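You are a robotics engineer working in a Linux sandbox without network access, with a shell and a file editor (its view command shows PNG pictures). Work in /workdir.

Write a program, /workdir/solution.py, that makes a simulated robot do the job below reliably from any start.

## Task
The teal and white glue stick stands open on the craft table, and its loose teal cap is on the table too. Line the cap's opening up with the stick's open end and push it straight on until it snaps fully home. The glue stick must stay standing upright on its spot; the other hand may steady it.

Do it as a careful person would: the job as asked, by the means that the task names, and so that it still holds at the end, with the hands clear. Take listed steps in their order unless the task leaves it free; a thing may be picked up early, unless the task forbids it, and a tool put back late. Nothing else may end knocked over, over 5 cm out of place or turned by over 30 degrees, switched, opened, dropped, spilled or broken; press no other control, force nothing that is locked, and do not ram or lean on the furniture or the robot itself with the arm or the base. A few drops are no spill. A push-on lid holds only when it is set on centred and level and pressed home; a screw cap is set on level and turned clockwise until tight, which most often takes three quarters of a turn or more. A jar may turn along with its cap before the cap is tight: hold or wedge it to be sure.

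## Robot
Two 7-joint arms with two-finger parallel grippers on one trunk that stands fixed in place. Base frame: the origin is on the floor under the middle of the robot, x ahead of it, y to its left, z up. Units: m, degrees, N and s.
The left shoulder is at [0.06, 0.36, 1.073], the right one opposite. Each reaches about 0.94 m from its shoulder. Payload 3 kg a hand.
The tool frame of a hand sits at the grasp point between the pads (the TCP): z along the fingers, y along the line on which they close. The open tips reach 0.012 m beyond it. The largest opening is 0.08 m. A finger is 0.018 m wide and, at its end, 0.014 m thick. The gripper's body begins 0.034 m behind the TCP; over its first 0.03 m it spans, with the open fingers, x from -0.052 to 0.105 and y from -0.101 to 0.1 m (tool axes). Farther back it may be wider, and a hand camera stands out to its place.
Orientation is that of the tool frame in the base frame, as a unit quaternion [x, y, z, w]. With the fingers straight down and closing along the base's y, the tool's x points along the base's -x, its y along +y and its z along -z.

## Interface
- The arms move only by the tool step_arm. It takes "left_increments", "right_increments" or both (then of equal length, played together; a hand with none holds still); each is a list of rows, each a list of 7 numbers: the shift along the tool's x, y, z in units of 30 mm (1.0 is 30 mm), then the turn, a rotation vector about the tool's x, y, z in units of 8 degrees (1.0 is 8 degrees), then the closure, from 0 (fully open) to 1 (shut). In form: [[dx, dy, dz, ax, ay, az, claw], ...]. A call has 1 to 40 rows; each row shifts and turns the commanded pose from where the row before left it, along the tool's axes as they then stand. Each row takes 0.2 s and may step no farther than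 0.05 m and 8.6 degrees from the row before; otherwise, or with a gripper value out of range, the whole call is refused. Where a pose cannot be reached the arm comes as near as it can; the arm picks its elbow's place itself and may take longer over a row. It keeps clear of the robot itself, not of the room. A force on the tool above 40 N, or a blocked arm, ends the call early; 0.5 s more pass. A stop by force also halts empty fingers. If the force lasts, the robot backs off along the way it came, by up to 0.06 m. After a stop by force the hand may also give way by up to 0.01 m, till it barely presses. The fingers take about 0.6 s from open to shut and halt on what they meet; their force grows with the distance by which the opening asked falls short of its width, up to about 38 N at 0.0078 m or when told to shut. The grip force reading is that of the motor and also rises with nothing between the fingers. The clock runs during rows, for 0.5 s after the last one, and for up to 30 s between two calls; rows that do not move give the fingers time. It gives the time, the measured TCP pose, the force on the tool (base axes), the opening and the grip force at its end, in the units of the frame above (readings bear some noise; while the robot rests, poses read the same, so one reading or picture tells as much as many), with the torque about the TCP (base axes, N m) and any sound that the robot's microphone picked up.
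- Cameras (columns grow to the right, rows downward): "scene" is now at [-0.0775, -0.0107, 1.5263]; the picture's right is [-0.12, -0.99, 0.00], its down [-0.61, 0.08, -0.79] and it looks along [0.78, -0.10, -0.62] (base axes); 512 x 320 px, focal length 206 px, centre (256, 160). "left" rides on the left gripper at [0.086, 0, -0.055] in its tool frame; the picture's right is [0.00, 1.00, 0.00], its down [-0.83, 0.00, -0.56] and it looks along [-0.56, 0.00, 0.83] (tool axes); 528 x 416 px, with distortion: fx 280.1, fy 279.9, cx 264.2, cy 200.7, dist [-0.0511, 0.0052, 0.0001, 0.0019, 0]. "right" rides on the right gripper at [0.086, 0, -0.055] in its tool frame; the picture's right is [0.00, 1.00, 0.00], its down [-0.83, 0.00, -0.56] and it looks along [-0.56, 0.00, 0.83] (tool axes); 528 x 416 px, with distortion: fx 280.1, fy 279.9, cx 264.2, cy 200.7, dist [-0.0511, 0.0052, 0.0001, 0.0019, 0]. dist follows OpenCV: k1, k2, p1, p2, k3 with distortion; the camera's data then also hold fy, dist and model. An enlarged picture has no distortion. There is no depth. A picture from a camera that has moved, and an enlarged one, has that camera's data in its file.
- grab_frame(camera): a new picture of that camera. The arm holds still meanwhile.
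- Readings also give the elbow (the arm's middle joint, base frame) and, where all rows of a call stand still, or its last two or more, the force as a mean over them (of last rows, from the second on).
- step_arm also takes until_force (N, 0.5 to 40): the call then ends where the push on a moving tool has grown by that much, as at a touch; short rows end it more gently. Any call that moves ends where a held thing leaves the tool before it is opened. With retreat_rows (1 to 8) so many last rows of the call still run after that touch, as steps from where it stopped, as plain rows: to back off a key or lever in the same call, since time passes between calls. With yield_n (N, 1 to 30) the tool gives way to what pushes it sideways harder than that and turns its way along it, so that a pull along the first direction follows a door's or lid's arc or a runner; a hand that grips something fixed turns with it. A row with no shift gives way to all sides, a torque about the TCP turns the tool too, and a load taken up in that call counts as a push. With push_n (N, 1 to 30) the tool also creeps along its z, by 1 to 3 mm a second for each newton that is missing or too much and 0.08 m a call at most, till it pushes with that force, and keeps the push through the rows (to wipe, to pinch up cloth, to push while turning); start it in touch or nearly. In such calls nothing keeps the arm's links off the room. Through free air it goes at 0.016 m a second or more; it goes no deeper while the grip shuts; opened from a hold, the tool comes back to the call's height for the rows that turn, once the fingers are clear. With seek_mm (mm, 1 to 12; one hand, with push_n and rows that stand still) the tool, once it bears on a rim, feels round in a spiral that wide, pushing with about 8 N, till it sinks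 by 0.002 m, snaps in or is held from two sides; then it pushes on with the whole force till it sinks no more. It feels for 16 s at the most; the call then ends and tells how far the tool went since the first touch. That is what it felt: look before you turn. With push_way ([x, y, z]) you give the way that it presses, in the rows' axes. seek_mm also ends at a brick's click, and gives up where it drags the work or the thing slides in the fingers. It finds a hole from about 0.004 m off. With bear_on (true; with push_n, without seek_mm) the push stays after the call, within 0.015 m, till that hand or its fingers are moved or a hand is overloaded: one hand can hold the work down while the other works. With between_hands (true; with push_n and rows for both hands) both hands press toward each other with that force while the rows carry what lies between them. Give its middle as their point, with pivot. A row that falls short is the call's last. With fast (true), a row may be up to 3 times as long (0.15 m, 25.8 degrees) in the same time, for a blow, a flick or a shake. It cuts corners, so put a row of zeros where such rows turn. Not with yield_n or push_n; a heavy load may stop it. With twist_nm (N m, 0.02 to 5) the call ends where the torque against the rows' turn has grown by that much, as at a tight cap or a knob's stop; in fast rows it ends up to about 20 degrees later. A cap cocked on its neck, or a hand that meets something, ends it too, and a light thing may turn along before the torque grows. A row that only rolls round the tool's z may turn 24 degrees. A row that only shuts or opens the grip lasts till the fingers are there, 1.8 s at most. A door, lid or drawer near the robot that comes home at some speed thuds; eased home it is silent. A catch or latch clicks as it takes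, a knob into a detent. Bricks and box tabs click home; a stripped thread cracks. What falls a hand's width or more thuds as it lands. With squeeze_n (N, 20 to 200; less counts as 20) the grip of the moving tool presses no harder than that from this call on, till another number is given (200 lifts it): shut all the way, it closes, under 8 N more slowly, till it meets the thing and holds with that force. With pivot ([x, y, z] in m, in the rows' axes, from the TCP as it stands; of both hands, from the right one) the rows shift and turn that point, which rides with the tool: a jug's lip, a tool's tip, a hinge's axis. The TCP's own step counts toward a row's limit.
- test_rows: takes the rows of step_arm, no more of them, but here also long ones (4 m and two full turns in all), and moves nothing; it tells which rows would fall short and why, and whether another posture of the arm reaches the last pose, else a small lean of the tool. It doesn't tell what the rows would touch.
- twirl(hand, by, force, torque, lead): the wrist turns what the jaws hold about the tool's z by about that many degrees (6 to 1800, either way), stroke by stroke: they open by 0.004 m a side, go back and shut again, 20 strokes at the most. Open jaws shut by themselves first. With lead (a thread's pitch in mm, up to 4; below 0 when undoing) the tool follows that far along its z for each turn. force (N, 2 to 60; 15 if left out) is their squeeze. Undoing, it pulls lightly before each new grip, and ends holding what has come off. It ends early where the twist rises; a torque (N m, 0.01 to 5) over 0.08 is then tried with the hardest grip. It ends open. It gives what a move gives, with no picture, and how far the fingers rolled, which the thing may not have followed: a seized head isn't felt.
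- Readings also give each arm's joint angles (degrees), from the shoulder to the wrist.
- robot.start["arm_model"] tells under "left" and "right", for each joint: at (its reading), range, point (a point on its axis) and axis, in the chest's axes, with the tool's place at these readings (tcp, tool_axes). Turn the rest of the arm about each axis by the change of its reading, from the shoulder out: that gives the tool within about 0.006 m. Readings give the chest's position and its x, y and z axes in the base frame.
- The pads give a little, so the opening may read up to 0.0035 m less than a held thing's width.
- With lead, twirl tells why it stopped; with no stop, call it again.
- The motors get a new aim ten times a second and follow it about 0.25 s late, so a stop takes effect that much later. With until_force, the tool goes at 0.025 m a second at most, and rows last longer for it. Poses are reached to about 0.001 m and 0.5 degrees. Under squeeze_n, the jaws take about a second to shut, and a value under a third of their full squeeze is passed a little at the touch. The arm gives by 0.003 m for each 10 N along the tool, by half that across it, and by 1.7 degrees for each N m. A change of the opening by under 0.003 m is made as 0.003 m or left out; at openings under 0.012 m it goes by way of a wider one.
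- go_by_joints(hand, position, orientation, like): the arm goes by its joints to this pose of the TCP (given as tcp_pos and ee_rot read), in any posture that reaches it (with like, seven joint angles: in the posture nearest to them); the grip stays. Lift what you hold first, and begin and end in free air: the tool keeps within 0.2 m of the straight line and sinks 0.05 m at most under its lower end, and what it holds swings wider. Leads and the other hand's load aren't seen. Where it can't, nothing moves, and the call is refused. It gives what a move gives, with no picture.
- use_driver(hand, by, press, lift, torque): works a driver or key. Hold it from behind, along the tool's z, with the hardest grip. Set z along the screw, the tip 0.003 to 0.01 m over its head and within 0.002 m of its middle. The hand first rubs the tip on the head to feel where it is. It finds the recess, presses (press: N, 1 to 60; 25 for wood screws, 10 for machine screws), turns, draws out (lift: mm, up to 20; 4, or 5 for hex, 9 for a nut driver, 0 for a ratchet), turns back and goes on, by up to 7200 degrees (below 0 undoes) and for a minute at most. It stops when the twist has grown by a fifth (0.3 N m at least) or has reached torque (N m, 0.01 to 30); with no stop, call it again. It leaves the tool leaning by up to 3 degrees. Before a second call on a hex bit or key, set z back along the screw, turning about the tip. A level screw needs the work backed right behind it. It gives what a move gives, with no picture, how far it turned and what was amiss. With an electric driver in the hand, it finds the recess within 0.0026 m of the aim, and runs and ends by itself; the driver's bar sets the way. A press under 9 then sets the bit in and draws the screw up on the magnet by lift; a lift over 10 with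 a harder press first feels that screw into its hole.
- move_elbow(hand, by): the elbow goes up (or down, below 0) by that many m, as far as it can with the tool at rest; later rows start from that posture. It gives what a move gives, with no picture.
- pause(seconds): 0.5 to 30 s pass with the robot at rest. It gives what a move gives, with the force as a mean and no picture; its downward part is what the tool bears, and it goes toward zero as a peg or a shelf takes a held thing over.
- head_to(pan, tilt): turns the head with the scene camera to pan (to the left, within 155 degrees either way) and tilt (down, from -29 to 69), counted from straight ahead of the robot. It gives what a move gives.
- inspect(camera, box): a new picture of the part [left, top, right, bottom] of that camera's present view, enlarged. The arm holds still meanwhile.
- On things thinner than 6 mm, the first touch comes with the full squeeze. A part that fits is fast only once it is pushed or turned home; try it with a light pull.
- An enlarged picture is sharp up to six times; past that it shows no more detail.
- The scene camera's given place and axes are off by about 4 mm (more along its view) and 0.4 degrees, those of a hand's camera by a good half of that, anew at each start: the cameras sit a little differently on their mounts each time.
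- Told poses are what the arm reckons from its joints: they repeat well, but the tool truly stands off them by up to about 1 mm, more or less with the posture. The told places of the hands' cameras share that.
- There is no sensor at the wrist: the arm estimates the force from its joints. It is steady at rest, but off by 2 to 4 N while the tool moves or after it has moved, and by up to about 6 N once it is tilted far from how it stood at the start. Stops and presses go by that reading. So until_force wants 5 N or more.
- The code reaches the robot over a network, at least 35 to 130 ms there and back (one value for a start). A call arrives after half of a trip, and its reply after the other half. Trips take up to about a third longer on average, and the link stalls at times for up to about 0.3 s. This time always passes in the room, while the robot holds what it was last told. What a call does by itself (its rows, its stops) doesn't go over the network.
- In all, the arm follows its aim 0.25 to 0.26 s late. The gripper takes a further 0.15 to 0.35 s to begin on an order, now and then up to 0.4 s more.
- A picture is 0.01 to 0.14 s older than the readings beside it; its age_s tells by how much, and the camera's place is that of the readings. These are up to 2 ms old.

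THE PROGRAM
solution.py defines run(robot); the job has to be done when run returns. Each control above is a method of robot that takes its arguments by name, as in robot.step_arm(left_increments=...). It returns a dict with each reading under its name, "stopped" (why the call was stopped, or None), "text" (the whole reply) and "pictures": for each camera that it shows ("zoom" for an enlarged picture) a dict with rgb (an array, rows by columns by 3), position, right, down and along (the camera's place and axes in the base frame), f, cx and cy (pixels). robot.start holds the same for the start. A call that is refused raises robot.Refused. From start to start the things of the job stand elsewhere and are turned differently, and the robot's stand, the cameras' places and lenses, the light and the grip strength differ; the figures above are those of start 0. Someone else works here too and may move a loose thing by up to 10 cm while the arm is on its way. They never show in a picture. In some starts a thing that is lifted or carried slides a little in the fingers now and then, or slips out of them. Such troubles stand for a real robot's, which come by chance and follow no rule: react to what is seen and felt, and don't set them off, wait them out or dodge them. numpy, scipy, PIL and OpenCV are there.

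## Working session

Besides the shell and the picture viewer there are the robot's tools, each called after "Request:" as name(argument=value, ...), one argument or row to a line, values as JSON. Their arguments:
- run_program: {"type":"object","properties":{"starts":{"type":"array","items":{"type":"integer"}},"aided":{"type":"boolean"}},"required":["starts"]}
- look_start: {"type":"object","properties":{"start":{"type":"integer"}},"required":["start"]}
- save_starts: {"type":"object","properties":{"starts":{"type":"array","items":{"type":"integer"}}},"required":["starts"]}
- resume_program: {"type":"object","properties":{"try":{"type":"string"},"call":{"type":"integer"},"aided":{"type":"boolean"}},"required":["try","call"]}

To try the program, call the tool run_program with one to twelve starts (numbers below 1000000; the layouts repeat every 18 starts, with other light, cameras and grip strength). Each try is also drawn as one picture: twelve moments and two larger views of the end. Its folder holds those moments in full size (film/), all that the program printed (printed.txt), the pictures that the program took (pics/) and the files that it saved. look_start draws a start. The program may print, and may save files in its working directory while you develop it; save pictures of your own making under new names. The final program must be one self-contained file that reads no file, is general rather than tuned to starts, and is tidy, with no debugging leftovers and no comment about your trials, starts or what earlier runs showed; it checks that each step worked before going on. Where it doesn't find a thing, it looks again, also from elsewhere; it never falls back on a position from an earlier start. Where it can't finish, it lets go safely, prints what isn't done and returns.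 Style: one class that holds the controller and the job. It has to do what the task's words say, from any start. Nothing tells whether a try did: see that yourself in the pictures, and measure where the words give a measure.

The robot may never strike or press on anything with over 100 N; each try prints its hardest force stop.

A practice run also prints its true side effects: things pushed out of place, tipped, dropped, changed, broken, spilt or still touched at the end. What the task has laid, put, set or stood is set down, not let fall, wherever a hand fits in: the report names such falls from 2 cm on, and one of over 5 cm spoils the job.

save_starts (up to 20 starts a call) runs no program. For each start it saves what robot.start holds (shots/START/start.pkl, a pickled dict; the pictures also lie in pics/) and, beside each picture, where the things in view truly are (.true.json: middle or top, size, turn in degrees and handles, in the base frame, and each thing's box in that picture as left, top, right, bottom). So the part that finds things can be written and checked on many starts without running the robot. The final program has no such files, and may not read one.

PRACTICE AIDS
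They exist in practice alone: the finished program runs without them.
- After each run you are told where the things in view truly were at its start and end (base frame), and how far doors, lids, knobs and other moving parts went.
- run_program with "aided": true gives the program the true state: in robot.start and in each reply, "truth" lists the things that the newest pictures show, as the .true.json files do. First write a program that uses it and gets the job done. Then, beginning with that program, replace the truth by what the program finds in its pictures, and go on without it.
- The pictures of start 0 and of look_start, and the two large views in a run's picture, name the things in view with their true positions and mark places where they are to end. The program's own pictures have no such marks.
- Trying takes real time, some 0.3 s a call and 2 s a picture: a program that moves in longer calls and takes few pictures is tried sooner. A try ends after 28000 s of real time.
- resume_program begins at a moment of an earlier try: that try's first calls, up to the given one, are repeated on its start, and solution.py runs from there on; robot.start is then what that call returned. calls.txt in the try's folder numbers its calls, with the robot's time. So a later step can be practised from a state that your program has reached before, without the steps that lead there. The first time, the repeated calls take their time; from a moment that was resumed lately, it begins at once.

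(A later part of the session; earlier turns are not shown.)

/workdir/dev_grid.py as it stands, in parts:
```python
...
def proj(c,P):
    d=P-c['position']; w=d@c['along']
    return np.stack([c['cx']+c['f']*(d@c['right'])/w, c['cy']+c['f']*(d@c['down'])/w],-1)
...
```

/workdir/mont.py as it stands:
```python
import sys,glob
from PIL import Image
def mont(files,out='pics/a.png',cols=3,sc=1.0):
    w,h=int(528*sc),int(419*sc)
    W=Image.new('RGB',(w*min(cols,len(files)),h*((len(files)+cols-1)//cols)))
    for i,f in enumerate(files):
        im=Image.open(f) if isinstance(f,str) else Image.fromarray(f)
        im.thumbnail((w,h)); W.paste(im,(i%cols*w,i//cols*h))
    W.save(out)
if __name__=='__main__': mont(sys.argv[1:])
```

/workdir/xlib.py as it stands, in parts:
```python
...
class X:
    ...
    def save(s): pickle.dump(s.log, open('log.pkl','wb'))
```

Request:
run_program(
  starts=[2,6,16],
  aided=true,
)

```text
start 2: the program ran to its end; ended at 74 s after 70 calls; force stops 0; side effects: none; picture: runs/005_start2/film.png
truly, at the start (base frame, m): teal glue stick middle [0.633, 0.131, 0.796], turned -20.0 degrees; glue stick cap middle [0.78, -0.1, 0.773], turned -90.0 degrees; teal glue stick knob middle [0.633, 0.131, 0.767], turned to -0.0 degrees (shut 0.0, open 540.0); lamp head middle [0.934, 0.357, 1.208], turned to 0.0 degrees (shut 0.0, open 45.0); green paper offcut middle [0.885, 0.275, 0.761], its own corners [[0.865, 0.304, 0.761], [0.895, 0.241, 0.762], [0.906, 0.246, 0.762], [0.876, 0.309, 0.761]], 100% lying open; middle table drawer middle [0.77, 0.0, 0.66], slid to 0.0 (shut 0.0, open 0.32); folded white sheet middle [0.964, -0.012, 0.762], its own corners [[1.017, 0.101, 0.76], [1.057, -0.103, 0.76], [1.056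, -0.104, 0.761], [1.013, 0.102, 0.761]], 52% lying open
truly, at the end (base frame, m): teal glue stick middle [0.633, 0.131, 0.796], turned -20.0 degrees; teal glue stick knob middle [0.633, 0.131, 0.767], turned to -0.0 degrees (shut 0.0, open 540.0)
truly, parts that move: teal glue stick knob turns from 0 (shut) to 540 (open) degrees: -0 at the start, -0 to -0 on the way, -0 at the end; lamp head turns from 0 (shut) to 45 (open) degrees: 0 at the start, 0 to 0 on the way, 0 at the end; middle table drawer slides from 0 (shut) to 320 (open) mm: 0 at the start, 0 to 0 on the way, 0 at the end; left table drawer slides from 0 (shut) to 320 (open) mm: -0 at the start, -0 to -0 on the way, -0 at the end; pencil button slides from 0 (shut) to 2 (open) mm: -0 at the start, -0 to -0 on the way, -0 at the end; right table drawer slides from 0 (shut) to 320 (open) mm: 0 at the start, 0 to 0 on the way, 0 at the end
46033 10 [0.6335 0.1305 0.8509] err [ 0.6  0.1 -0.4] [0.08 0.17 0.02] F [0.3, 0.0, 1.4] 0.08 0.1 {'stopped': None}
  side -0.2 [ 0.7 -0.5 -0.1]
move left -21.784167302246033 10 [0.6335 0.1306 0.851 ] err [ 0.4  0.2 -0.3] [0.08 0.17 0.02] F [0.1, -0.2, 1.2] 0.08 0.0 {'stopped': None}
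  side -0.2 [ 0.5 -0.4  0. ]
move left -21.784167302246033 10 [0.6334 0.1306 0.851 ] err [ 0.8  0.2 -0.3] [0.08 0.17 0.02] F [0.1, -0.1, 1.5] 0.08 0.2 {'stopped': None}
  side 0.5 [ 0.9 -0.4  0. ]
move left -21.784167302246033 10 [0.6335 0.1306 0.851 ] err [ 0.4  0.2 -0.3] [0.08 0.17 0.02] F [0.3, 0.0, 1.4] 0.08 0.0 {'stopped': None}
  side -0.5 [ 0.5 -0.4  0. ]
move left -21.784167302246033 10 [0.6326 0.1309 0.9598] err [-0.4 -0.1 -0.2] [0.08 0.17 0.02] F [-0.5, 1.0, -0.7] 0.08 0.1 {'stopped': None}
move left 0 0 [0.4998 0.36   1.05  ] err [-0.2  0.   0. ] [0.   0.11 0.11] F [0.2, 0.4, -0.1] 0.08 0.1 {'stopped': None}
move right 19.85521436932106 10 [ 0.7794 -0.0998  0.9601] err [-0.6  0.2  0.1] [-0.    0.11 -0.21] F [-1.2, -0.5, -1.0] 0.08 0.0 {'stopped': None}
move right -25.14478563067894 10 [ 0.7799 -0.0997  0.8298] err [-0.1  0.3 -0.2] [0.04 0.24 0.11] F [-0.1, -1.7, -1.7] 0.08 0.0 {'stopped': None}
move right 64.85521436932106 10 [ 0.7805 -0.1004  0.8299] err [ 0.5 -0.4 -0.1] [-0.14  0.26  0.08] F [2.0, 0.7, -0.1] 0.08 0.2 {'stopped': None}
move right 19.85521436932106 30 [ 0.7802 -0.1     0.8296] err [ 0.2  0.  -0.4] [0.1  0.25 0.09] F [-1.7, -2.5, 1.5] 0.08 0.0 {'stopped': None}
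move right 19.85521436932106 10 [ 0.7805 -0.1     0.8658] err [ 0.5  0.  -0.2] [-0.15  0.2  -0.11] F [1.6, 1.3, 0.4] 0.08 0.0 {'stopped': None}
move right 19.85521436932106 10 [ 0.77   -0.0717  0.8294] err [ 0.19  0.08 -0.6 ] [-0.15  0.2  -0.11] F [0.3, 0.3, -0.4] 0.08 0.1 {'stopped': None}
move right 19.85521436932106 10 [ 0.7901 -0.1281  0.8298] err [-0.09  0.12 -0.2 ] [-0.15  0.2  -0.11] F [-1.1, 0.3, -1.5] 0.08 0.0 {'stopped': None}
move right 19.85521436932106 10 [ 0.7517 -0.1104  0.816 ] err [-0.08 -0.21 -0.  ] [-0.15  0.2  -0.11] F [0.6, -1.6, -0.8] 0.08 0.0 {'stopped': None}
move right 19.85521436932106 10 [ 0.7801 -0.1     0.83  ] err [ 0.1  0.  -0. ] [-0.15  0.2  -0.11] F [-0.7, 0.2, -0.5] 0.08 0.1 {'stopped': None}
move right 19.85521436932106 10 [ 0.7796 -0.0999  0.9597] err [-0.4  0.1 -0.3] [-0.14  0.2  -0.22] F [1.9, -0.7, -0.9] 0.08 0.0 {'stopped': None}
move right 0 0 [ 0.4991 -0.3598  1.0496] err [-0.9  0.2 -0.4] [ 0.23 -0.23  0.  ] F [1.2, 2.0, 0.9] 0.08 0.1 {'stopped': None}

start 6: the program ran to its end; ended at 79 s after 70 calls; force stops 0; side effects: none; picture: runs/005_start6/film.png
truly, at the start (base frame, m): teal glue stick middle [0.816, 0.299, 0.796], turned -26.0 degrees; glue stick cap middle [0.78, -0.1, 0.773], turned -90.0 degrees; teal glue stick knob middle [0.816, 0.299, 0.767], turned to -0.0 degrees (shut 0.0, open 540.0); lamp head middle [0.934, 0.357, 1.208], turned to 0.0 degrees (shut 0.0, open 45.0); green paper offcut middle [0.885, 0.275, 0.761], its own corners [[0.865, 0.304, 0.761], [0.895, 0.241, 0.762], [0.905, 0.246, 0.762], [0.876, 0.309, 0.761]], 100% lying open
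truly, at the end (base frame, m): teal glue stick middle [0.816, 0.299, 0.796], turned -26.0 degrees; teal glue stick knob middle [0.816, 0.299, 0.767], turned to -0.0 degrees (shut 0.0, open 540.0)
truly, parts that move: teal glue stick knob turns from 0 (shut) to 540 (open) degrees: -0 at the start, -0 to -0 on the way, -0 at the end; lamp head turns from 0 (shut) to 45 (open) degrees: 0 at the start, 0 to 0 on the way, 0 at the end; left table drawer slides from 0 (shut) to 320 (open) mm: -0 at the start, -0 to -0 on the way, -0 at the end; middle table drawer slides from 0 (shut) to 320 (open) mm: 0 at the start, 0 to 0 on the way, 0 at the end; right table drawer slides from 0 (shut) to 320 (open) mm: 0 at the start, 0 to 0 on the way, 0 at the end
 0.8514] err [0.2 0.6 0.3] [0.06 0.   0.01] F [-0.6, -1.8, -0.5] 0.0799 0.0 {'stopped': None}
  side -0.2 [0.1 0.  0.4]
move left -4.6130782895353475 10 [0.8168 0.2991 0.8515] err [0.9 0.7 0.4] [0.06 0.   0.01] F [-1.3, -1.0, 0.2] 0.0799 0.0 {'stopped': None}
  side -0.2 [0.8 0.1 0.5]
move left -4.6130782895353475 10 [0.8158 0.2992 0.8515] err [0.4 0.8 0.4] [0.06 0.   0.01] F [-0.5, -2.4, 0.3] 0.0799 0.0 {'stopped': None}
  side 0.5 [0.3 0.2 0.5]
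move left -4.6130782895353475 10 [0.8169 0.2993 0.8511] err [1.  0.9 0. ] [0.06 0.   0.01] F [-0.7, -2.1, 0.5] 0.0799 0.1 {'stopped': None}
  side -0.5 [0.9 0.3 0.1]
move left -4.6130782895353475 10 [0.8166 0.2993 0.9598] err [ 0.6  0.3 -0.2] [0.06 0.   0.01] F [0.0, -1.5, 0.6] 0.0799 0.0 {'stopped': None}
move left 0 0 [0.5003 0.3606 1.0496] err [ 0.3  0.6 -0.4] [ 0.11 -0.34  0.  ] F [1.3, -2.3, 0.0] 0.0799 0.1 {'stopped': None}
move right 19.85521436932106 10 [ 0.7797 -0.1003  0.9598] err [-0.3 -0.3 -0.2] [-0.15  0.18  0.03] F [-1.0, 0.4, -2.1] 0.0799 0.0 {'stopped': None}
move right -25.14478563067894 10 [ 0.78   -0.0997  0.8298] err [ 0.   0.3 -0.2] [ 0.03  0.11 -0.14] F [-0.8, -1.2, 0.7] 0.0799 0.1 {'stopped': None}
move right 64.85521436932106 10 [ 0.7806 -0.1005  0.8307] err [ 0.6 -0.5  0.7] [-0.02 -0.34 -0.05] F [0.0, 0.2, -0.5] 0.0799 0.1 {'stopped': None}
move right 19.85521436932106 30 [ 0.7802 -0.1001  0.8305] err [ 0.2 -0.1  0.5] [ 0.02 -0.13  0.17] F [-0.9, -1.1, 0.2] 0.0799 0.2 {'stopped': None}
move right 19.85521436932106 10 [ 0.7801 -0.0999  0.8662] err [0.1 0.1 0.2] [ 0.17 -0.22 -0.19] F [-0.4, -0.5, 0.9] 0.0799 0.0 {'stopped': None}
move right 19.85521436932106 10 [ 0.7699 -0.0723  0.8304] err [ 0.09 -0.52  0.4 ] [ 0.17 -0.22 -0.19] F [-1.2, -1.8, 0.5] 0.0799 0.1 {'stopped': None}
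move right 19.85521436932106 10 [ 0.7901 -0.1284  0.8306] err [-0.09 -0.18  0.6 ] [ 0.17 -0.22 -0.19] F [-0.6, -0.2, 1.1] 0.0799 0.0 {'stopped': None}
move right 19.85521436932106 10 [ 0.7517 -0.1103  0.8161] err [-0.08 -0.11  0.1 ] [ 0.17 -0.22 -0.19] F [-0.8, -1.3, 0.1] 0.0799 0.1 {'stopped': None}
move right 19.85521436932106 10 [ 0.7801 -0.1     0.8307] err [0.1 0.  0.7] [ 0.17 -0.22 -0.19] F [-1.1, -1.9, 1.3] 0.0799 0.1 {'stopped': None}
move right 19.85521436932106 10 [ 0.7795 -0.1001  0.9599] err [-0.5 -0.1 -0.1] [ 0.17 -0.22 -0.19] F [-0.3, -1.7, -0.1] 0.0799 0.0 {'stopped': None}
move right 0 0 [ 0.4999 -0.3599  1.0501] err [-0.1  0.1  0.1] [-0.11 -0.23 -0.11] F [1.4, -1.8, -1.7] 0.0799 0.2 {'stopped': None}

start 16: the program ran to its end; ended at 76 s after 70 calls; force stops 0; side effects: none; picture: runs/005_start16/film.png
truly, at the start (base frame, m): teal glue stick middle [0.707, 0.269, 0.796], turned -83.0 degrees; teal glue stick knob middle [0.707, 0.269, 0.767], turned to -0.0 degrees (shut 0.0, open 540.0); glue stick cap middle [0.73, -0.05, 0.773], turned -90.0 degrees; lamp head middle [0.884, 0.407, 1.208], turned to 0.0 degrees (shut 0.0, open 45.0); green paper offcut middle [0.835, 0.325, 0.761], its own corners [[0.815, 0.354, 0.761], [0.845, 0.291, 0.762], [0.856, 0.296, 0.762], [0.826, 0.359, 0.761]], 100% lying open
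truly, at the end (base frame, m): teal glue stick middle [0.707, 0.269, 0.796], turned -83.0 degrees; teal glue stick knob middle [0.707, 0.269, 0.767], turned to -0.0 degrees (shut 0.0, open 540.0); lamp head middle [0.884, 0.407, 1.208], turned to 0.0 degrees (shut 0.0, open 45.0); green paper offcut middle [0.835, 0.325, 0.761], its own corners [[0.815, 0.354, 0.761], [0.845, 0.291, 0.762], [0.856, 0.296, 0.762], [0.826, 0.359, 0.761]], 100% lying open
truly, parts that move: teal glue stick knob turns from 0 (shut) to 540 (open) degrees: -0 at the start, -0 to -0 on the way, -0 at the end; lamp head turns from 0 (shut) to 45 (open) degrees: 0 at the start, 0 to 0 on the way, 0 at the end; middle table drawer slides from 0 (shut) to 320 (open) mm: 0 at the start, 0 to 0 on the way, 0 at the end; left table drawer slides from 0 (shut) to 320 (open) mm: -0 at the start, -0 to -0 on the way, -0 at the end; right table drawer slides from 0 (shut) to 320 (open) mm: 0 at the start, 0 to 0 on the way, 0 at the end
2686 0.851 ] err [ 0.4  0.6 -0.1] [-0.35  0.02  0.15] F [-1.0, 2.9, 0.5] 0.08 0.1 {'stopped': None}
  side -0.2 [-0.3 -0.4  0. ]
move left -8.006085709058368 10 [0.7065 0.2685 0.851 ] err [ 0.2  0.5 -0.1] [-0.35  0.02  0.15] F [-1.0, 2.8, 0.4] 0.08 0.0 {'stopped': None}
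  side -0.2 [-0.5 -0.5  0. ]
move left -8.006085709058368 10 [0.7065 0.2686 0.851 ] err [ 0.7  0.6 -0.1] [-0.35  0.02  0.15] F [-1.0, 2.8, 0.4] 0.08 0.1 {'stopped': None}
  side 0.5 [ 0.  -0.4  0. ]
move left -8.006085709058368 10 [0.7065 0.2686 0.851 ] err [ 0.2  0.6 -0.1] [-0.35  0.02  0.15] F [-1.0, 2.8, 0.5] 0.08 0.1 {'stopped': None}
  side -0.5 [-0.5 -0.4  0. ]
move left -8.006085709058368 10 [0.7079 0.2699 0.9605] err [0.9 0.9 0.5] [-0.34  0.02  0.03] F [-2.3, 2.3, -1.5] 0.08 0.0 {'stopped': None}
move left 0 0 [0.5008 0.3607 1.05  ] err [0.8 0.7 0. ] [-0.34 -0.23 -0.11] F [-0.5, 1.4, -0.6] 0.08 0.0 {'stopped': None}
move right 24.829346588149605 10 [ 0.7296 -0.0496  0.9599] err [-0.4  0.4 -0.1] [ 0.16 -0.07 -0.01] F [0.7, -0.5, 0.9] 0.08 0.1 {'stopped': None}
move right -20.170653411850395 10 [ 0.7299 -0.0498  0.8304] err [-0.1  0.2  0.4] [ 0.13 -0.04  0.07] F [1.5, -1.0, 0.0] 0.08 0.0 {'stopped': None}
move right 69.8293465881496 10 [ 0.7303 -0.0506  0.8296] err [ 0.3 -0.6 -0.4] [-0.15 -0.18  0.05] F [0.0, 0.3, 0.9] 0.08 0.1 {'stopped': None}
move right 24.829346588149605 30 [ 0.7301 -0.0496  0.83  ] err [ 0.1  0.4 -0. ] [ 0.03 -0.14  0.16] F [0.5, -1.0, 0.6] 0.08 0.1 {'stopped': None}
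move right 24.829346588149605 10 [ 0.7295 -0.0495  0.8661] err [-0.5  0.5  0.1] [-0.   -0.34 -0.15] F [0.5, -0.5, 1.0] 0.08 0.0 {'stopped': None}
move right 24.829346588149605 10 [ 0.7169 -0.0231  0.8302] err [-0.5  -0.33  0.2 ] [-0.   -0.34 -0.15] F [0.6, 0.2, -0.2] 0.08 0.0 {'stopped': None}
move right 24.829346588149605 10 [ 0.7426 -0.077   0.83  ] err [ 0.    0.23 -0.  ] [ 0.    0.13 -0.02] F [0.2, 0.3, 0.5] 0.08 0.0 {'stopped': None}
move right 24.829346588149605 10 [ 0.7027 -0.0628  0.816 ] err [-0.07 -0.2  -0.  ] [ 0.    0.13 -0.02] F [0.6, 0.0, -0.8] 0.08 0.1 {'stopped': None}
move right 24.829346588149605 10 [ 0.73   -0.0501  0.83  ] err [ 0.  -0.1 -0. ] [ 0.    0.13 -0.02] F [-0.7, -0.3, -0.1] 0.08 0.1 {'stopped': None}
move right 24.829346588149605 10 [ 0.7299 -0.0502  0.9599] err [-0.1 -0.2 -0.1] [-0.02  0.24 -0.01] F [0.6, -0.4, -0.3] 0.08 0.1 {'stopped': None}
move right 0 0 [ 0.5    -0.3597  1.0495] err [ 0.   0.3 -0.5] [-0.23 -0.34  0.11] F [1.7, -0.6, 1.4] 0.08 0.0 {'stopped': None}
```

```bash
cd /workdir; paste <(grep -E "^  (off|down|still|side)" runs/005_start2/printed.txt) <(grep -E "^  (off|down|still|side)" runs/005_start6/printed.txt) <(grep -E "^  (off|down|still|side)" runs/005_start16/printed.txt) | column -t -s$'\t'; python3 -c "
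import pickle
from mont import mont
ims=[]
for s in (2,6,16):
    Z=[l for l in pickle.load(open(f'runs/005_start{s}/log.pkl','rb')) if 'tag' in l]
    ims+=[Z[i]['pictures']['zoom']['rgb'] for i in (0,2,4,15)]
mont(ims,cols=4,sc=0.75)"
```

```text
bash: column: command not found
```

View /workdir/pics/a.png

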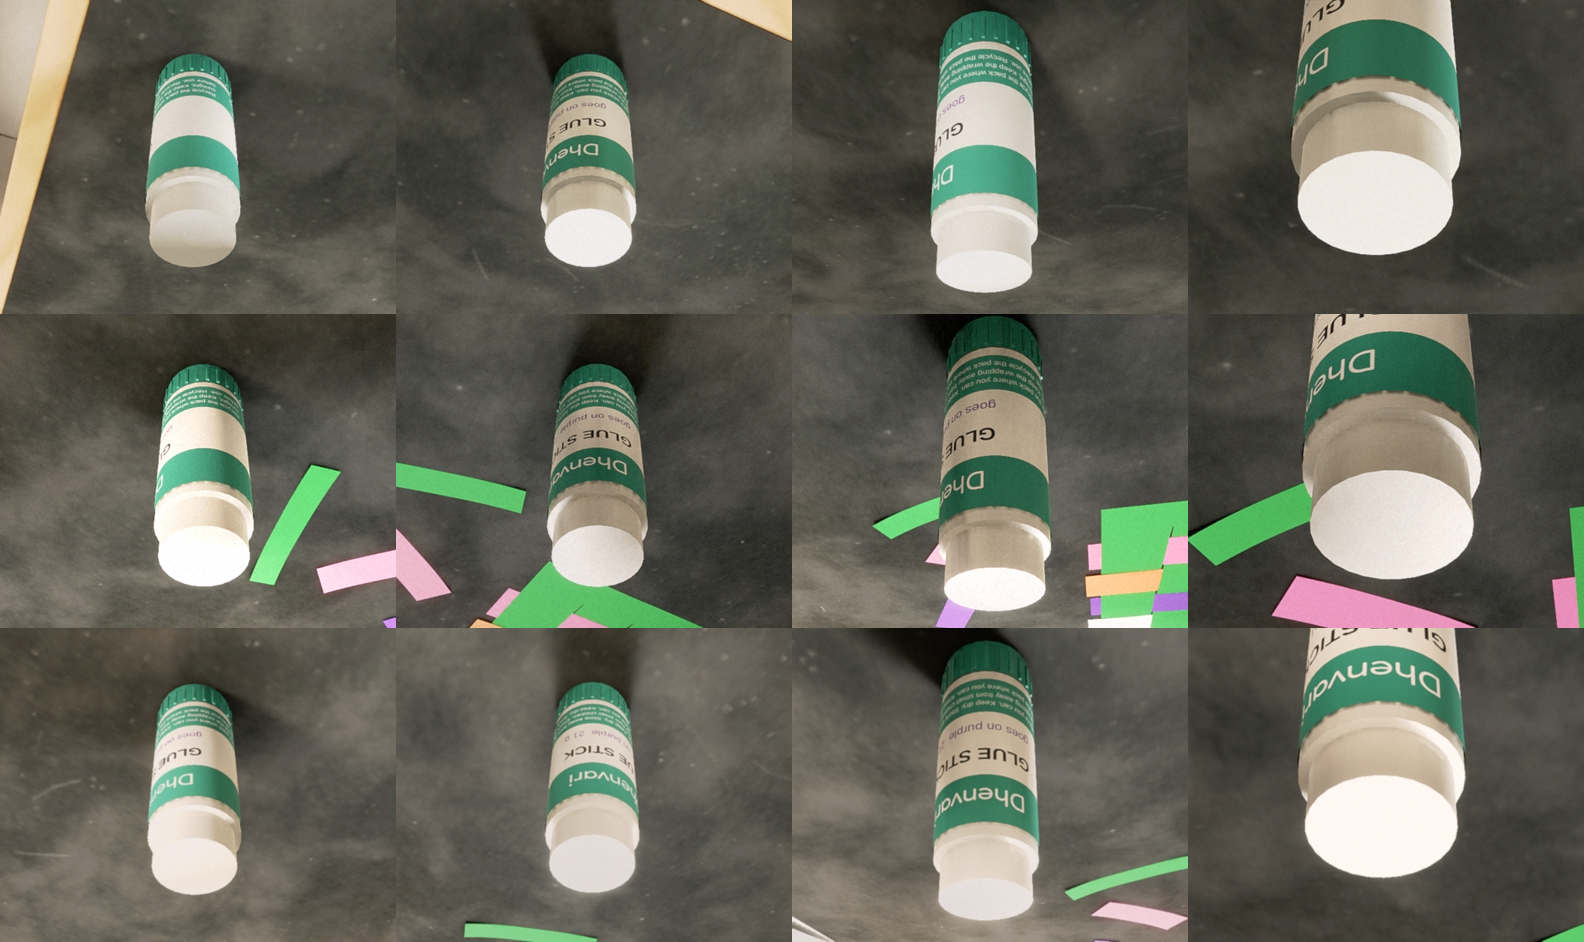

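```bash
cd /workdir; paste <(grep -E "^  (off|down|still|side)" runs/005_start2/printed.txt) <(grep -E "^  (off|down|still|side)" runs/005_start6/printed.txt) <(grep -E "^  (off|down|still|side)" runs/005_start16/printed.txt)
```

```text
  off [ 0.1  0.3 -0.1]	  off [-0.4 -0.5  0.1]	  off [ 0.3  0.3 -0.3]
  off [-0.3 -0.5  0. ]	  off [ 0.4  0.7 -0.2]	  off [ 0.2  0.3 -0.3]
  off [ 0.   0.5 -0.1]	  off [-0.5 -0.2  0. ]	  off [ 0.2  0.3 -0.3]
  off [-0.4 -0.5  0.1]	  off [ 0.2 -0.1  0.1]	  off [-0.8 -1.   0.6]
  down 1 [-0.2 -0.6  0.1]	  down 1 [ 0.3 -0.2  0.1]	  down 1 [-0.9 -0.9  0.8]
  down 1 [-0.2 -0.7 -0.1]	  down 1 [ 0.3 -0.1  0. ]	  down 1 [-0.8 -0.9  0.7]
  down 1 [-0.5 -0.5  0. ]	  down 1 [0.2 0.  0. ]	  down 1 [-0.9 -1.1  0.8]
  down 2 [-0.2 -0.4  0.6]	  down 2 [ 0.   0.  -0.2]	  down 2 [-0.7 -0.8  0.4]
  down 2 [-0.1 -0.6  0.3]	  down 2 [ 0.  -0.1 -0.5]	  down 2 [-0.7 -0.9  0. ]
  down 2 [-0.4 -0.4 -0.1]	  down 2 [-0.1  0.  -0.7]	  down 2 [-0.8 -0.9 -0.1]
  down 5 [-0.1 -0.4  0.2]	  down 5 [1.1 0.  0.1]	  down 5 [-0.7 -0.6  0.5]
  down 5 [ 0.4 -0.5  0.1]	  down 5 [1.1 0.4 0.3]	  down 5 [ 0.3 -0.5  0.5]
  still [ 0.4 -0.6 -0.1]	  still [1.  0.4 0.3]	  still [ 0.3 -0.5  0.6]
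  still [ 0.4 -0.6 -0.1]	  still [1.  0.4 0.2]	  still [ 0.3 -0.4  0.6]
  still [ 0.4 -0.6 -0.1]	  still [1.  0.4 0.2]	  still [ 0.3 -0.5  0.6]
  side 0.2 [ 0.6 -0.6 -0.1]	  side 0.2 [1.2 0.4 0.2]	  side 0.2 [ 0.5 -0.5  0.6]
  side 0.2 [ 0.8 -0.6 -0.1]	  side 0.2 [1.4 0.4 0.2]	  side 0.2 [ 0.7 -0.5  0.6]
  side 0.2 [ 0.1 -0.3 -0.1]	  side 0.2 [0.5 0.1 0.4]	  side 0.2 [ 0.1 -0.5  0. ]
  side -0.2 [-0.2 -0.4 -0.1]	  side -0.2 [0.3 0.1 0.3]	  side -0.2 [-0.1 -0.4  0. ]
  side -0.2 [ 0.7 -0.5 -0.1]	  side -0.2 [0.1 0.  0.4]	  side -0.2 [-0.3 -0.4  0. ]
  side -0.2 [ 0.5 -0.4  0. ]	  side -0.2 [0.8 0.1 0.5]	  side -0.2 [-0.5 -0.5  0. ]
  side 0.5 [ 0.9 -0.4  0. ]	  side 0.5 [0.3 0.2 0.5]	  side 0.5 [ 0.  -0.4  0. ]
  side -0.5 [ 0.5 -0.4  0. ]	  side -0.5 [0.9 0.3 0.1]	  side -0.5 [-0.5 -0.4  0. ]
```

```bash
cd /workdir; cat > vis.py <<'EOF'
import cv2
import numpy as np
from scipy import ndimage
from scipy.spatial.transform import Rotation

UP = np.array([0.0, 0.0, 1.0])
TEAL, WHITE = 0, 1
# profile: radius, height, colour of the face that follows
STICK = np.array([
    (0.0122, 0.0000, TEAL), (0.0122, 0.0120, WHITE), (0.0124, 0.0145, TEAL), (0.0124, 0.0270, WHITE),
    (0.0124, 0.0460, TEAL), (0.0124, 0.0580, WHITE), (0.0124, 0.0620, WHITE), (0.0108, 0.0620, WHITE),
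    (0.0108, 0.0720, WHITE), (0.0, 0.0720, WHITE)])
CAP = np.array([(0.0125, 0.0, TEAL), (0.0125, 0.0245, TEAL), (0.0115, 0.026, TEAL), (0.0, 0.026, TEAL)])

def unit(v):
    return v / np.linalg.norm(v, axis=-1, keepdims=True)

def basis(axis):
    a = unit(np.cross(axis, np.eye(3)[np.argmin(np.abs(axis))]))
    return np.column_stack([a, np.cross(axis, a), axis])

def view(pic):
    v = dict(pic)
    v['axes'] = Rotation.from_matrix(np.column_stack([pic['right'], pic['down'], pic['along']])).as_matrix()
    v['eye'] = np.array(pic['position'], float)
    v['img'] = pic['rgb'].astype(np.float32)
    return v

def project(v, P):
    d = (P - v['eye']) @ v['axes']
    z = np.maximum(d[..., 2], 1e-3)
    x, y = d[..., 0] / z, d[..., 1] / z
    if 'dist' in v:
        k1, k2, p1, p2, k3 = v['dist']
        r2 = np.minimum(x * x + y * y, 3.0)
        s = 1 + r2 * (k1 + r2 * (k2 + r2 * k3))
        x, y = x * s + 2 * p1 * x * y + p2 * (r2 + 2 * x * x), y * s + p1 * (r2 + 2 * y * y) + 2 * p2 * x * y
    return np.stack([v['cx'] - 0.5 + v['f'] * x, v['cy'] - 0.5 + v.get('fy', v['f']) * y], -1)

def sample(img, uv):
    shape = uv.shape[:-1]
    uv = uv.reshape(-1, shape[-1], 2).astype(np.float32)
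    out = cv2.remap(img, uv[..., 0], uv[..., 1], cv2.INTER_LINEAR, borderMode=cv2.BORDER_REPLICATE)
    return out.reshape(shape + img.shape[2:])

def pierces(shape, eye, P):
    """Whether the sight lines from eye through P cut the body (all in the body's frame)."""
    d = P - eye
    hit = np.zeros(len(P), bool)
    nearest = -(d[:, :2] @ eye[:2]) / np.maximum((d[:, :2] ** 2).sum(1), 1e-12)
    dz = np.where(np.abs(d[:, 2]) < 1e-9, 1e-9, d[:, 2])
    for (r0, h0, _), (r1, h1, _) in zip(shape, shape[1:]):
        if h1 - h0 > 1e-3:
            t = np.sort([(h0 + 2e-4 - eye[2]) / dz, (h1 - 2e-4 - eye[2]) / dz], axis=0)
            q = eye + d * np.clip(nearest, t[0], t[1])[:, None]
            hit |= np.hypot(q[:, 0], q[:, 1]) < min(r0, r1) - 4e-4
    return hit

def edges(shape, eye):
    """Visible edges of a turned body, in its frame: points, tangents, inward steps, colour kinds, ids."""
    r, h, colour = shape.T
    slope = unit(np.column_stack([np.diff(r), np.diff(h)]))
    slope = np.vstack([[1.0, 0.0], slope]); colour = np.r_[colour[0], colour]
    ang = np.radians(np.arange(0, 360, 4))
    out = np.column_stack([np.cos(ang), np.sin(ang), 0 * ang])
    round_ = np.cross(UP, out)
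    found = []
    for i in range(len(shape) - 1):
        P = r[i] * out + h[i] * UP
        sight = unit(eye - P)
        below, above = [(sight * (s[1] * out - s[0] * UP)).sum(1) for s in slope[i:i + 2]]
        down, up = -(slope[i, 0] * out + slope[i, 1] * UP), slope[i + 1, 0] * out + slope[i + 1, 1] * UP
        free = ~pierces(shape, eye, P)
        ids = np.column_stack([0 * ang + i, 0 * ang, ang])
        for keep, step, kind in [((below > 0) & (above < 0) & free, down, colour[i]), ((above > 0) & (below < 0) & free, up, colour[i + 1])]:
            found.append((P[keep], round_[keep], step[keep], np.full(keep.sum(), kind), ids[keep]))
        if colour[i] != colour[i + 1]:
            keep = (below > 0.3*np.hypot(*sight[:, :2].T)) & (above > 0)
            found.append((P[keep], round_[keep], (down if colour[i] == TEAL else up)[keep], np.full(keep.sum(), TEAL), ids[keep]))
        elif r[i + 1] == 0:
            keep = (below > 0) & (above > 0.1)
            found.append((P[keep], round_[keep], up[keep], np.full(keep.sum(), 2), ids[keep]))
        if h[i + 1] - h[i] > 0.003 and np.hypot(*eye[:2]) > 1.5 * r[i]:
            t = np.arange(0.0008, h[i + 1] - h[i] - 0.0005, 0.0008) / (h[i + 1] - h[i])
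            for side in (-1, 1):
                a = np.arctan2(eye[1], eye[0]) + side * np.arccos(r[i] / np.hypot(*eye[:2]))
                o = np.array([np.cos(a), np.sin(a), 0])
                P = np.outer(r[i] + t * (r[i + 1] - r[i]), o) + np.outer(h[i] + t * (h[i + 1] - h[i]), UP)
                keep = ~pierces(shape, eye, P); n = keep.sum()
                found.append((P[keep], np.tile(UP, (n, 1)), np.tile(-o, (n, 1)), np.full(n, colour[i + 1]), np.column_stack([0 * t + i, t, 0 * t + a])[keep]))
    return [np.concatenate(part) for part in zip(*found)]

def find_edges(v, shape, foot, B, reach):
    P, T, inward, kind, ids = edges(shape, (v['eye'] - foot) @ B)
    W = foot + P @ B.T
    uv = project(v, W)
    t = unit(project(v, W + 1e-4 * T @ B.T) - uv)
    n = t[:, ::-1] * [-1, 1]
    n *= np.sign(((project(v, W + 1e-4 * inward @ B.T) - uv) * n).sum(1))[:, None]
    size = np.array(v['img'].shape[1::-1])
    keep = ((uv > 4) & (uv < size - 5)).all(1)
    P, uv, t, n, kind, ids = P[keep], uv[keep], t[keep], n[keep], kind[keep], ids[keep]
    s = np.arange(-reach - 4, reach + 4.1, 0.5)
    line = uv[:, None] + s[None, :, None] * n[:, None]
    prof = np.mean([sample(v['img'], line + k * t[:, None]) for k in (-2, -1, 0, 1, 2)], 0)
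    grad = ndimage.gaussian_filter1d(prof, 2.0, axis=1, order=1)[:, 7:-7] * 2
    s = s[7:-7]
    power = np.linalg.norm(grad, axis=2)
    right = np.where(kind[:, None] == TEAL, 2 * (grad[..., 1] - grad[..., 0]), np.where(kind[:, None] == WHITE, grad.sum(2)/1.7, power))
    score = np.minimum(right, 12) * (1 - 0.5 * (s / reach) ** 2) + 0.1*right
    peak = (power[:, 1:-1] >= power[:, 2:]) & (power[:, 1:-1] >= power[:, :-2])
    k = np.argmax(np.where(peak, score[:, 1:-1], -1), 1) + 1
    i = np.arange(len(k))
    a, b, c = power[i, k - 1], power[i, k], power[i, k + 1]
    off = s[k] + 0.25 * (a - c) / np.minimum(a - 2 * b + c, -1e-6)
    good = peak[i, k - 1] & (right[i, k] > 3)
    return dict(P=P[good], uv=(uv + off[:, None] * n)[good], n=n[good], ids=ids[good], kind=kind[good], w=np.minimum(b[good] / 15, 1), total=len(k))

def fit(v, shape, foot, axis, lean=0.0, reaches=(12, 8, 5, 3, 2)):
    B = basis(axis)
    for reach in reaches:
        e = find_edges(v, shape, foot, B, reach)
        if len(e['P']) < 20: return None
        def miss(x):
            turned = Rotation.from_rotvec(B[:, :2] @ x[3:]).as_matrix() @ B
            return ((project(v, foot + x[:3] + e['P'] @ turned.T) - e['uv']) * e['n']).sum(1)
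        x = np.zeros(5); r = miss(x)
        J = np.column_stack([(miss(d) - r) / 1e-5 for d in np.eye(5) * 1e-5])
        prior = np.diag([1e4] * 3 + [1 / max(lean, 1e-6) ** 2] * 2)
        for scale in (reach, reach / 2, reach / 4, reach / 4, reach / 4):
            w = e['w'] / (1 + ((r + J @ x) / scale) ** 2)
            H = J.T @ (w[:, None] * J) + prior
            x = -np.linalg.solve(H, J.T @ (w * r))
        r = miss(x)
        foot, B = foot + x[:3], Rotation.from_rotvec(B[:, :2] @ x[3:]).as_matrix() @ B
    return dict(foot=foot, axis=B[:, 2], B=B, cov=np.linalg.inv(H), share=(np.abs(r) < 1.0).sum() / e['total'], e=e, r=r)

def draw(v, shape, foot, B, e=None):
    im = v['rgb'].copy()
    P = edges(shape, (v['eye'] - foot) @ B)[0]
    for u, w in project(v, foot + P @ B.T):
        cv2.circle(im, (int(round(u)), int(round(w))), 1, (255, 0, 0), -1)
    if e is not None:
        for u, w in e['uv']: cv2.circle(im, (int(round(u)), int(round(w))), 1, (255, 255, 0), -1)
    return im
EOF
cat > dev_fit.py <<'EOF'
import pickle, numpy as np, sys
from vis import *
from mont import mont
TR={2:([0.633,0.131],[0.78,-0.1]),6:([0.816,0.299],[0.78,-0.1]),16:([0.707,0.269],[0.73,-0.05])}
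ims=[]; out={}
for s in TR:
    Z=[l for l in pickle.load(open(f'runs/005_start{s}/log.pkl','rb')) if 'tag' in l]
    for i,l in enumerate(Z):
        v=view(l['pictures']['zoom']); cap=l['tag']=='cap'
        shape=CAP if cap else STICK; true=np.r_[TR[s][cap],0.76]
        f=fit(v,shape,prev if l['tag']=='stick_top' else true,UP,reaches=(12,8,5,3,2) if l['tag']=='stick_top' else (50,30,20,12,8,5,3,2))
        prev=f['foot']; out[s,i]=(l['tag'],v,f)
        if s==6: print(s,l['tag'],np.round((f['foot']-true)*1000,2),round(f['share'],2),np.round(np.median(abs(f['r'])),2))
        if i in (4,15,23): ims.append(draw(v,shape,f['foot'],f['B'],f['e']))
pickle.dump(out,open('fits.pkl','wb'))
mont(ims[:6])
EOF
python3 dev_fit.py
```

```text
6 stick [-1.66  3.51  3.43] 0.45 0.99
6 stick_top [-2.06  4.12  3.95] 0.39 0.93
6 stick [-3.36 -1.59  3.55] 0.45 0.98
6 stick_top [-3.94 -2.02  4.03] 0.41 0.97
6 stick [-4.13  1.2   2.05] 0.46 0.46
6 stick_top [-4.34  1.15  2.15] 0.56 0.38
6 stick [-3.78  1.34  3.92] 0.54 0.84
6 stick_top [-4.4   1.44  4.51] 0.37 1.08
6 stick [-3.34  1.28  3.36] 0.45 1.02
6 stick_top [-4.01  1.64  3.88] 0.36 1.06
6 stick [-3.53  1.11  3.36] 0.47 0.9
6 stick_top [-4.26  0.96  3.8 ] 0.38 0.98
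6 stick [-3.41  1.23  3.23] 0.44 0.76
6 stick_top [-4.4   1.37  3.73] 0.56 0.57
6 stick [-3.48  1.44  3.33] 0.46 0.86
6 stick_top [-4.23  1.49  3.89] 0.4 0.91
6 cap [ 1.78 -2.81  1.43] 0.97 0.26
6 cap [3.3  1.28 1.47] 0.88 0.23
6 cap [ 2.85 -1.01  2.27] 0.89 0.43
6 cap [ 3.03 -0.88  1.78] 0.97 0.28
6 cap [ 3.24 -0.87  1.51] 0.96 0.25
6 cap [ 3.39 -0.79  1.64] 0.99 0.27
6 cap [ 3.38 -1.08  1.48] 0.97 0.32
6 cap [ 3.26 -0.86  1.32] 0.98 0.36
```

View /workdir/pics/a.png

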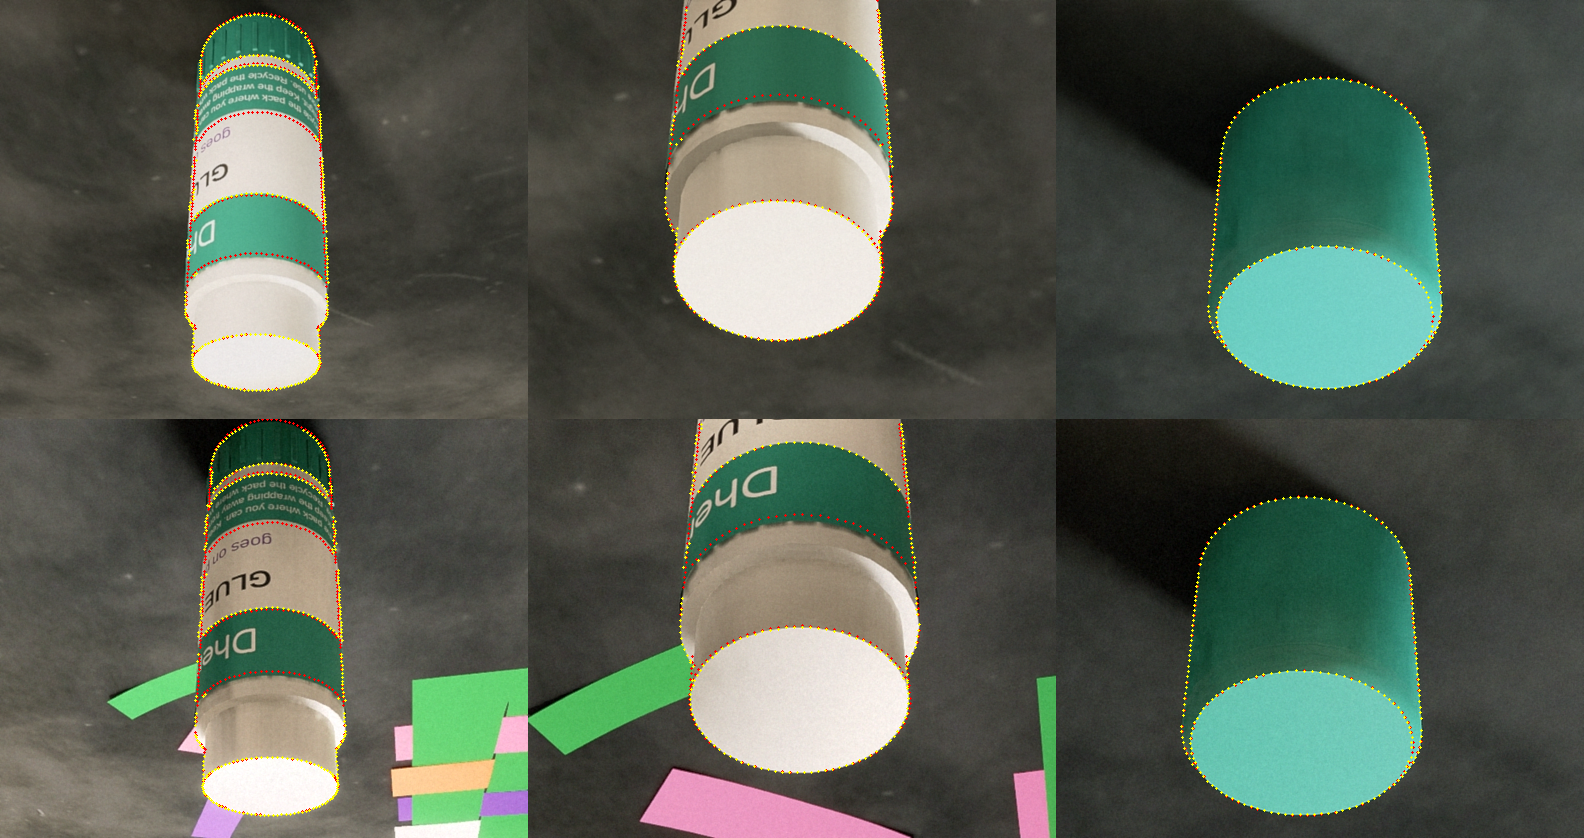

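```bash
cd /workdir; cat > dev_dims2.py <<'EOF'
import pickle, numpy as np
from vis import *
from scipy.optimize import least_squares
from scipy.sparse import lil_matrix
F=pickle.load(open('fits.pkl','rb'))
S0=np.array([(0.0122, 0.0000, TEAL), (0.0122, 0.0120, WHITE), (0.0125, 0.0145, TEAL), (0.0125, 0.0275, WHITE),
    (0.0125, 0.0465, TEAL), (0.0125, 0.0590, WHITE), (0.0123,0.0591,WHITE),(0.0123, 0.0620, WHITE), (0.0108, 0.0620, WHITE),
    (0.0108, 0.0720, WHITE), (0.0, 0.0720, WHITE)])
for name,shape in (('stick',S0),('cap',CAP.copy())):
  keys=[k for k in F if F[k][0].startswith(name)]
  feet={k:F[k][2]['foot'] for k in keys}
  for it,reach in enumerate((8,4,2.5)):
    E={}
    for k in keys:
        f=fit(F[k][1],shape,feet[k],UP,lean=0.005,reaches=(6,4,3)); feet[k]=f['foot']
        E[k]=(find_edges(F[k][1],shape,f['foot'],f['B'],reach),f)
    n=len(shape); starts=sorted({k[0] for k in keys})
    def split(x):
        d=x[:2*n].reshape(n,2); per=x[2*n:2*n+9*len(starts)].reshape(-1,9); pv=x[2*n+9*len(starts):].reshape(-1,6); return d,per,pv
    def res(x):
        d,per,pv=split(x); sh=shape[:,:2]+d*1e-3; out=[]
        for j,k in enumerate(keys):
            e,f=E[k]; v=dict(F[k][1]); q=per[starts.index(k[0])]
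            v['eye']=v['eye']+v['axes']@(q[3:6]+pv[j,:3])*1e-3; v['axes']=v['axes']@Rotation.from_rotvec(np.radians(q[6:]+pv[j,3:])).as_matrix()
            i=e['ids'][:,0].astype(int); t=e['ids'][:,1][:,None]; a=e['ids'][:,2]
            rh=sh[i]*(1-t)+sh[i+1]*t
            P=np.column_stack([rh[:,0]*np.cos(a),rh[:,0]*np.sin(a),rh[:,1]])@basis(UP).T+np.mean([feet[m] for m in keys if m[0]==k[0]],0)+q[:3]*1e-3
            r=((project(v,P)-e['uv'])*e['n']).sum(1)*np.sqrt(e['w'])
            out.append(np.sign(r)*np.sqrt(np.log1p((r/0.7)**2))*0.5)
        pri=[d.ravel()/2,[d[0,1]*1000],[(sh[-2,1]-shape[-2,1])*1e3*FIXH],(per[:,3:6]/3).ravel(),(per[:,6:]/0.3).ravel(),(pv[:,:3]/0.2).ravel(),(pv[:,3:]/0.03).ravel()]
        return np.concatenate(out+pri)
    FIXH=100
    x=np.zeros(2*n+9*len(starts)+6*len(keys))
    sol=least_squares(res,x,max_nfev=25)
    d,per,pv=split(sol.x); shape[:,:2]+=d*1e-3; shape[-1,0]=0; shape[-1,1]=shape[-2,1]
  print(name); print(np.round(shape[:,:2]*1000,2).T); print(np.round(per,2)); print('view noise',np.round(pv.std(0),3))
EOF
time python3 dev_dims2.py
```

```text
stick
[[12.45 12.86 12.87 12.9  12.89 12.85 12.56 12.53 10.93 10.84  0.  ]
 [ 0.   12.19 14.88 26.19 45.82 60.06 57.33 61.99 61.66 71.99 71.99]]
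[[-1.4   2.19  1.85  1.34  0.59 -2.77  0.25  0.08  0.08]
 [ 2.43 -0.97 -2.21 -0.83  0.82  3.63  0.18 -0.02  0.08]
 [-2.93  1.2   3.22 -0.18  0.14 -4.66  0.01  0.28  0.16]]
view noise [0.108 0.09  0.069 0.006 0.008 0.005]
cap
[[12.58 12.57 11.55  0.  ]
 [ 0.   24.61 25.99 25.99]]
[[-4.75 -2.6   0.32 -0.91 -3.27 -4.41  0.19 -0.    0.15]
 [-2.93  0.79 -1.12  1.98 -2.78 -1.19 -0.04 -0.03 -0.23]
 [-0.58 -0.42 -2.06 -1.01 -1.75  0.91  0.11  0.34  0.06]]
view noise [0.095 0.099 0.097 0.005 0.006 0.002]
real	3m15.183s
user	3m42.440s
sys	0m5.881s
```

```bash
cd /workdir; cat > dev_col.py <<'EOF'
import pickle,json,numpy as np
from vis import *
rows=[]
for s in range(18):
    d=pickle.load(open(f'shots/{s}/start.pkl','rb')); th={}
    for c in ['scene','left','right']:
        for t in json.load(open(f'shots/{s}/pics/000_{c}.true.json'))['things']: th[t['name']]=t
    cap=np.array(th['glue stick cap']['centre']) if 'glue stick cap' in th else np.array([.78,-.1,.773])
    for c in ['left','right','scene']:
        v=view(d['pictures'][c]); im=v['img']
        px=im[::3,::3].reshape(-1,3); ra=px/np.maximum(px[:,1:2],1); ok=(abs(ra-1)<0.25).all(1)&(px[:,1]>20)&(px[:,1]<130)
        g=np.median(ra[ok],0); w=im/g
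        sat=(w[...,1]-w[...,0])/(w[...,1]+10); b=(w[...,2]-w[...,0])/np.maximum(w[...,1]-w[...,0],1)
        u,vv=project(v,cap).round().astype(int)
        tab=project(v,np.stack(np.meshgrid(np.arange(.63,.72,.004),np.arange(-.4,-.2,.004),[.76]),-1).reshape(-1,3)).round().astype(int)
        tab=tab[(tab>0).all(1)&(tab[:,0]<500)&(tab[:,1]<270)]
        ts=np.percentile(sat[tab[:,1],tab[:,0]],99) if len(tab)>50 else np.nan
        if 6<u<500 and 6<vv<300:
            p=np.s_[vv-5:vv+6,u-5:u+6]; m=sat[p]>0.2
            if m.sum()>4: rows.append([c=='scene',g[0],g[2],np.median(sat[p][m]),np.median(b[p][m]),ts])
rows=np.array(rows,float)
for k in (0,1):
    r=rows[rows[:,0]==k]; print(len(r),'gainR gainB sat b table99'); print(np.round(np.nanpercentile(r[:,1:],[0,10,50,90,100],axis=0),2))
EOF
python3 dev_col.py; python3 -c "
import pickle
from PIL import Image
d=pickle.load(open('shots/3/start.pkl','rb')); a=Image.fromarray(d['pictures']['scene']['rgb']).crop((80,0,280,150)).resize((600,450),Image.LANCZOS)
d=pickle.load(open('shots/17/start.pkl','rb')); b=Image.fromarray(d['pictures']['scene']['rgb']).crop((40,100,240,250)).resize((600,450),Image.LANCZOS)
W=Image.new('RGB',(1200,450)); W.paste(a,(0,0)); W.paste(b,(600,0)); W.save('pics/a.png')"
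```

```text
32 gainR gainB sat b table99
[[0.94 0.85 0.41 0.82 0.04]
 [0.96 0.87 0.42 0.91 0.05]
 [0.99 0.91 0.48 0.98 0.07]
 [1.05 0.94 0.54 1.04 0.11]
 [1.09 0.96 0.54 1.1  0.12]]
17 gainR gainB sat b table99
[[0.96 0.84 0.3  0.77 0.1 ]
 [0.99 0.84 0.42 0.82 0.1 ]
 [1.05 0.91 0.44 0.88 0.12]
 [1.11 0.95 0.48 0.9  0.16]
 [1.12 0.96 0.52 0.91 0.18]]
```

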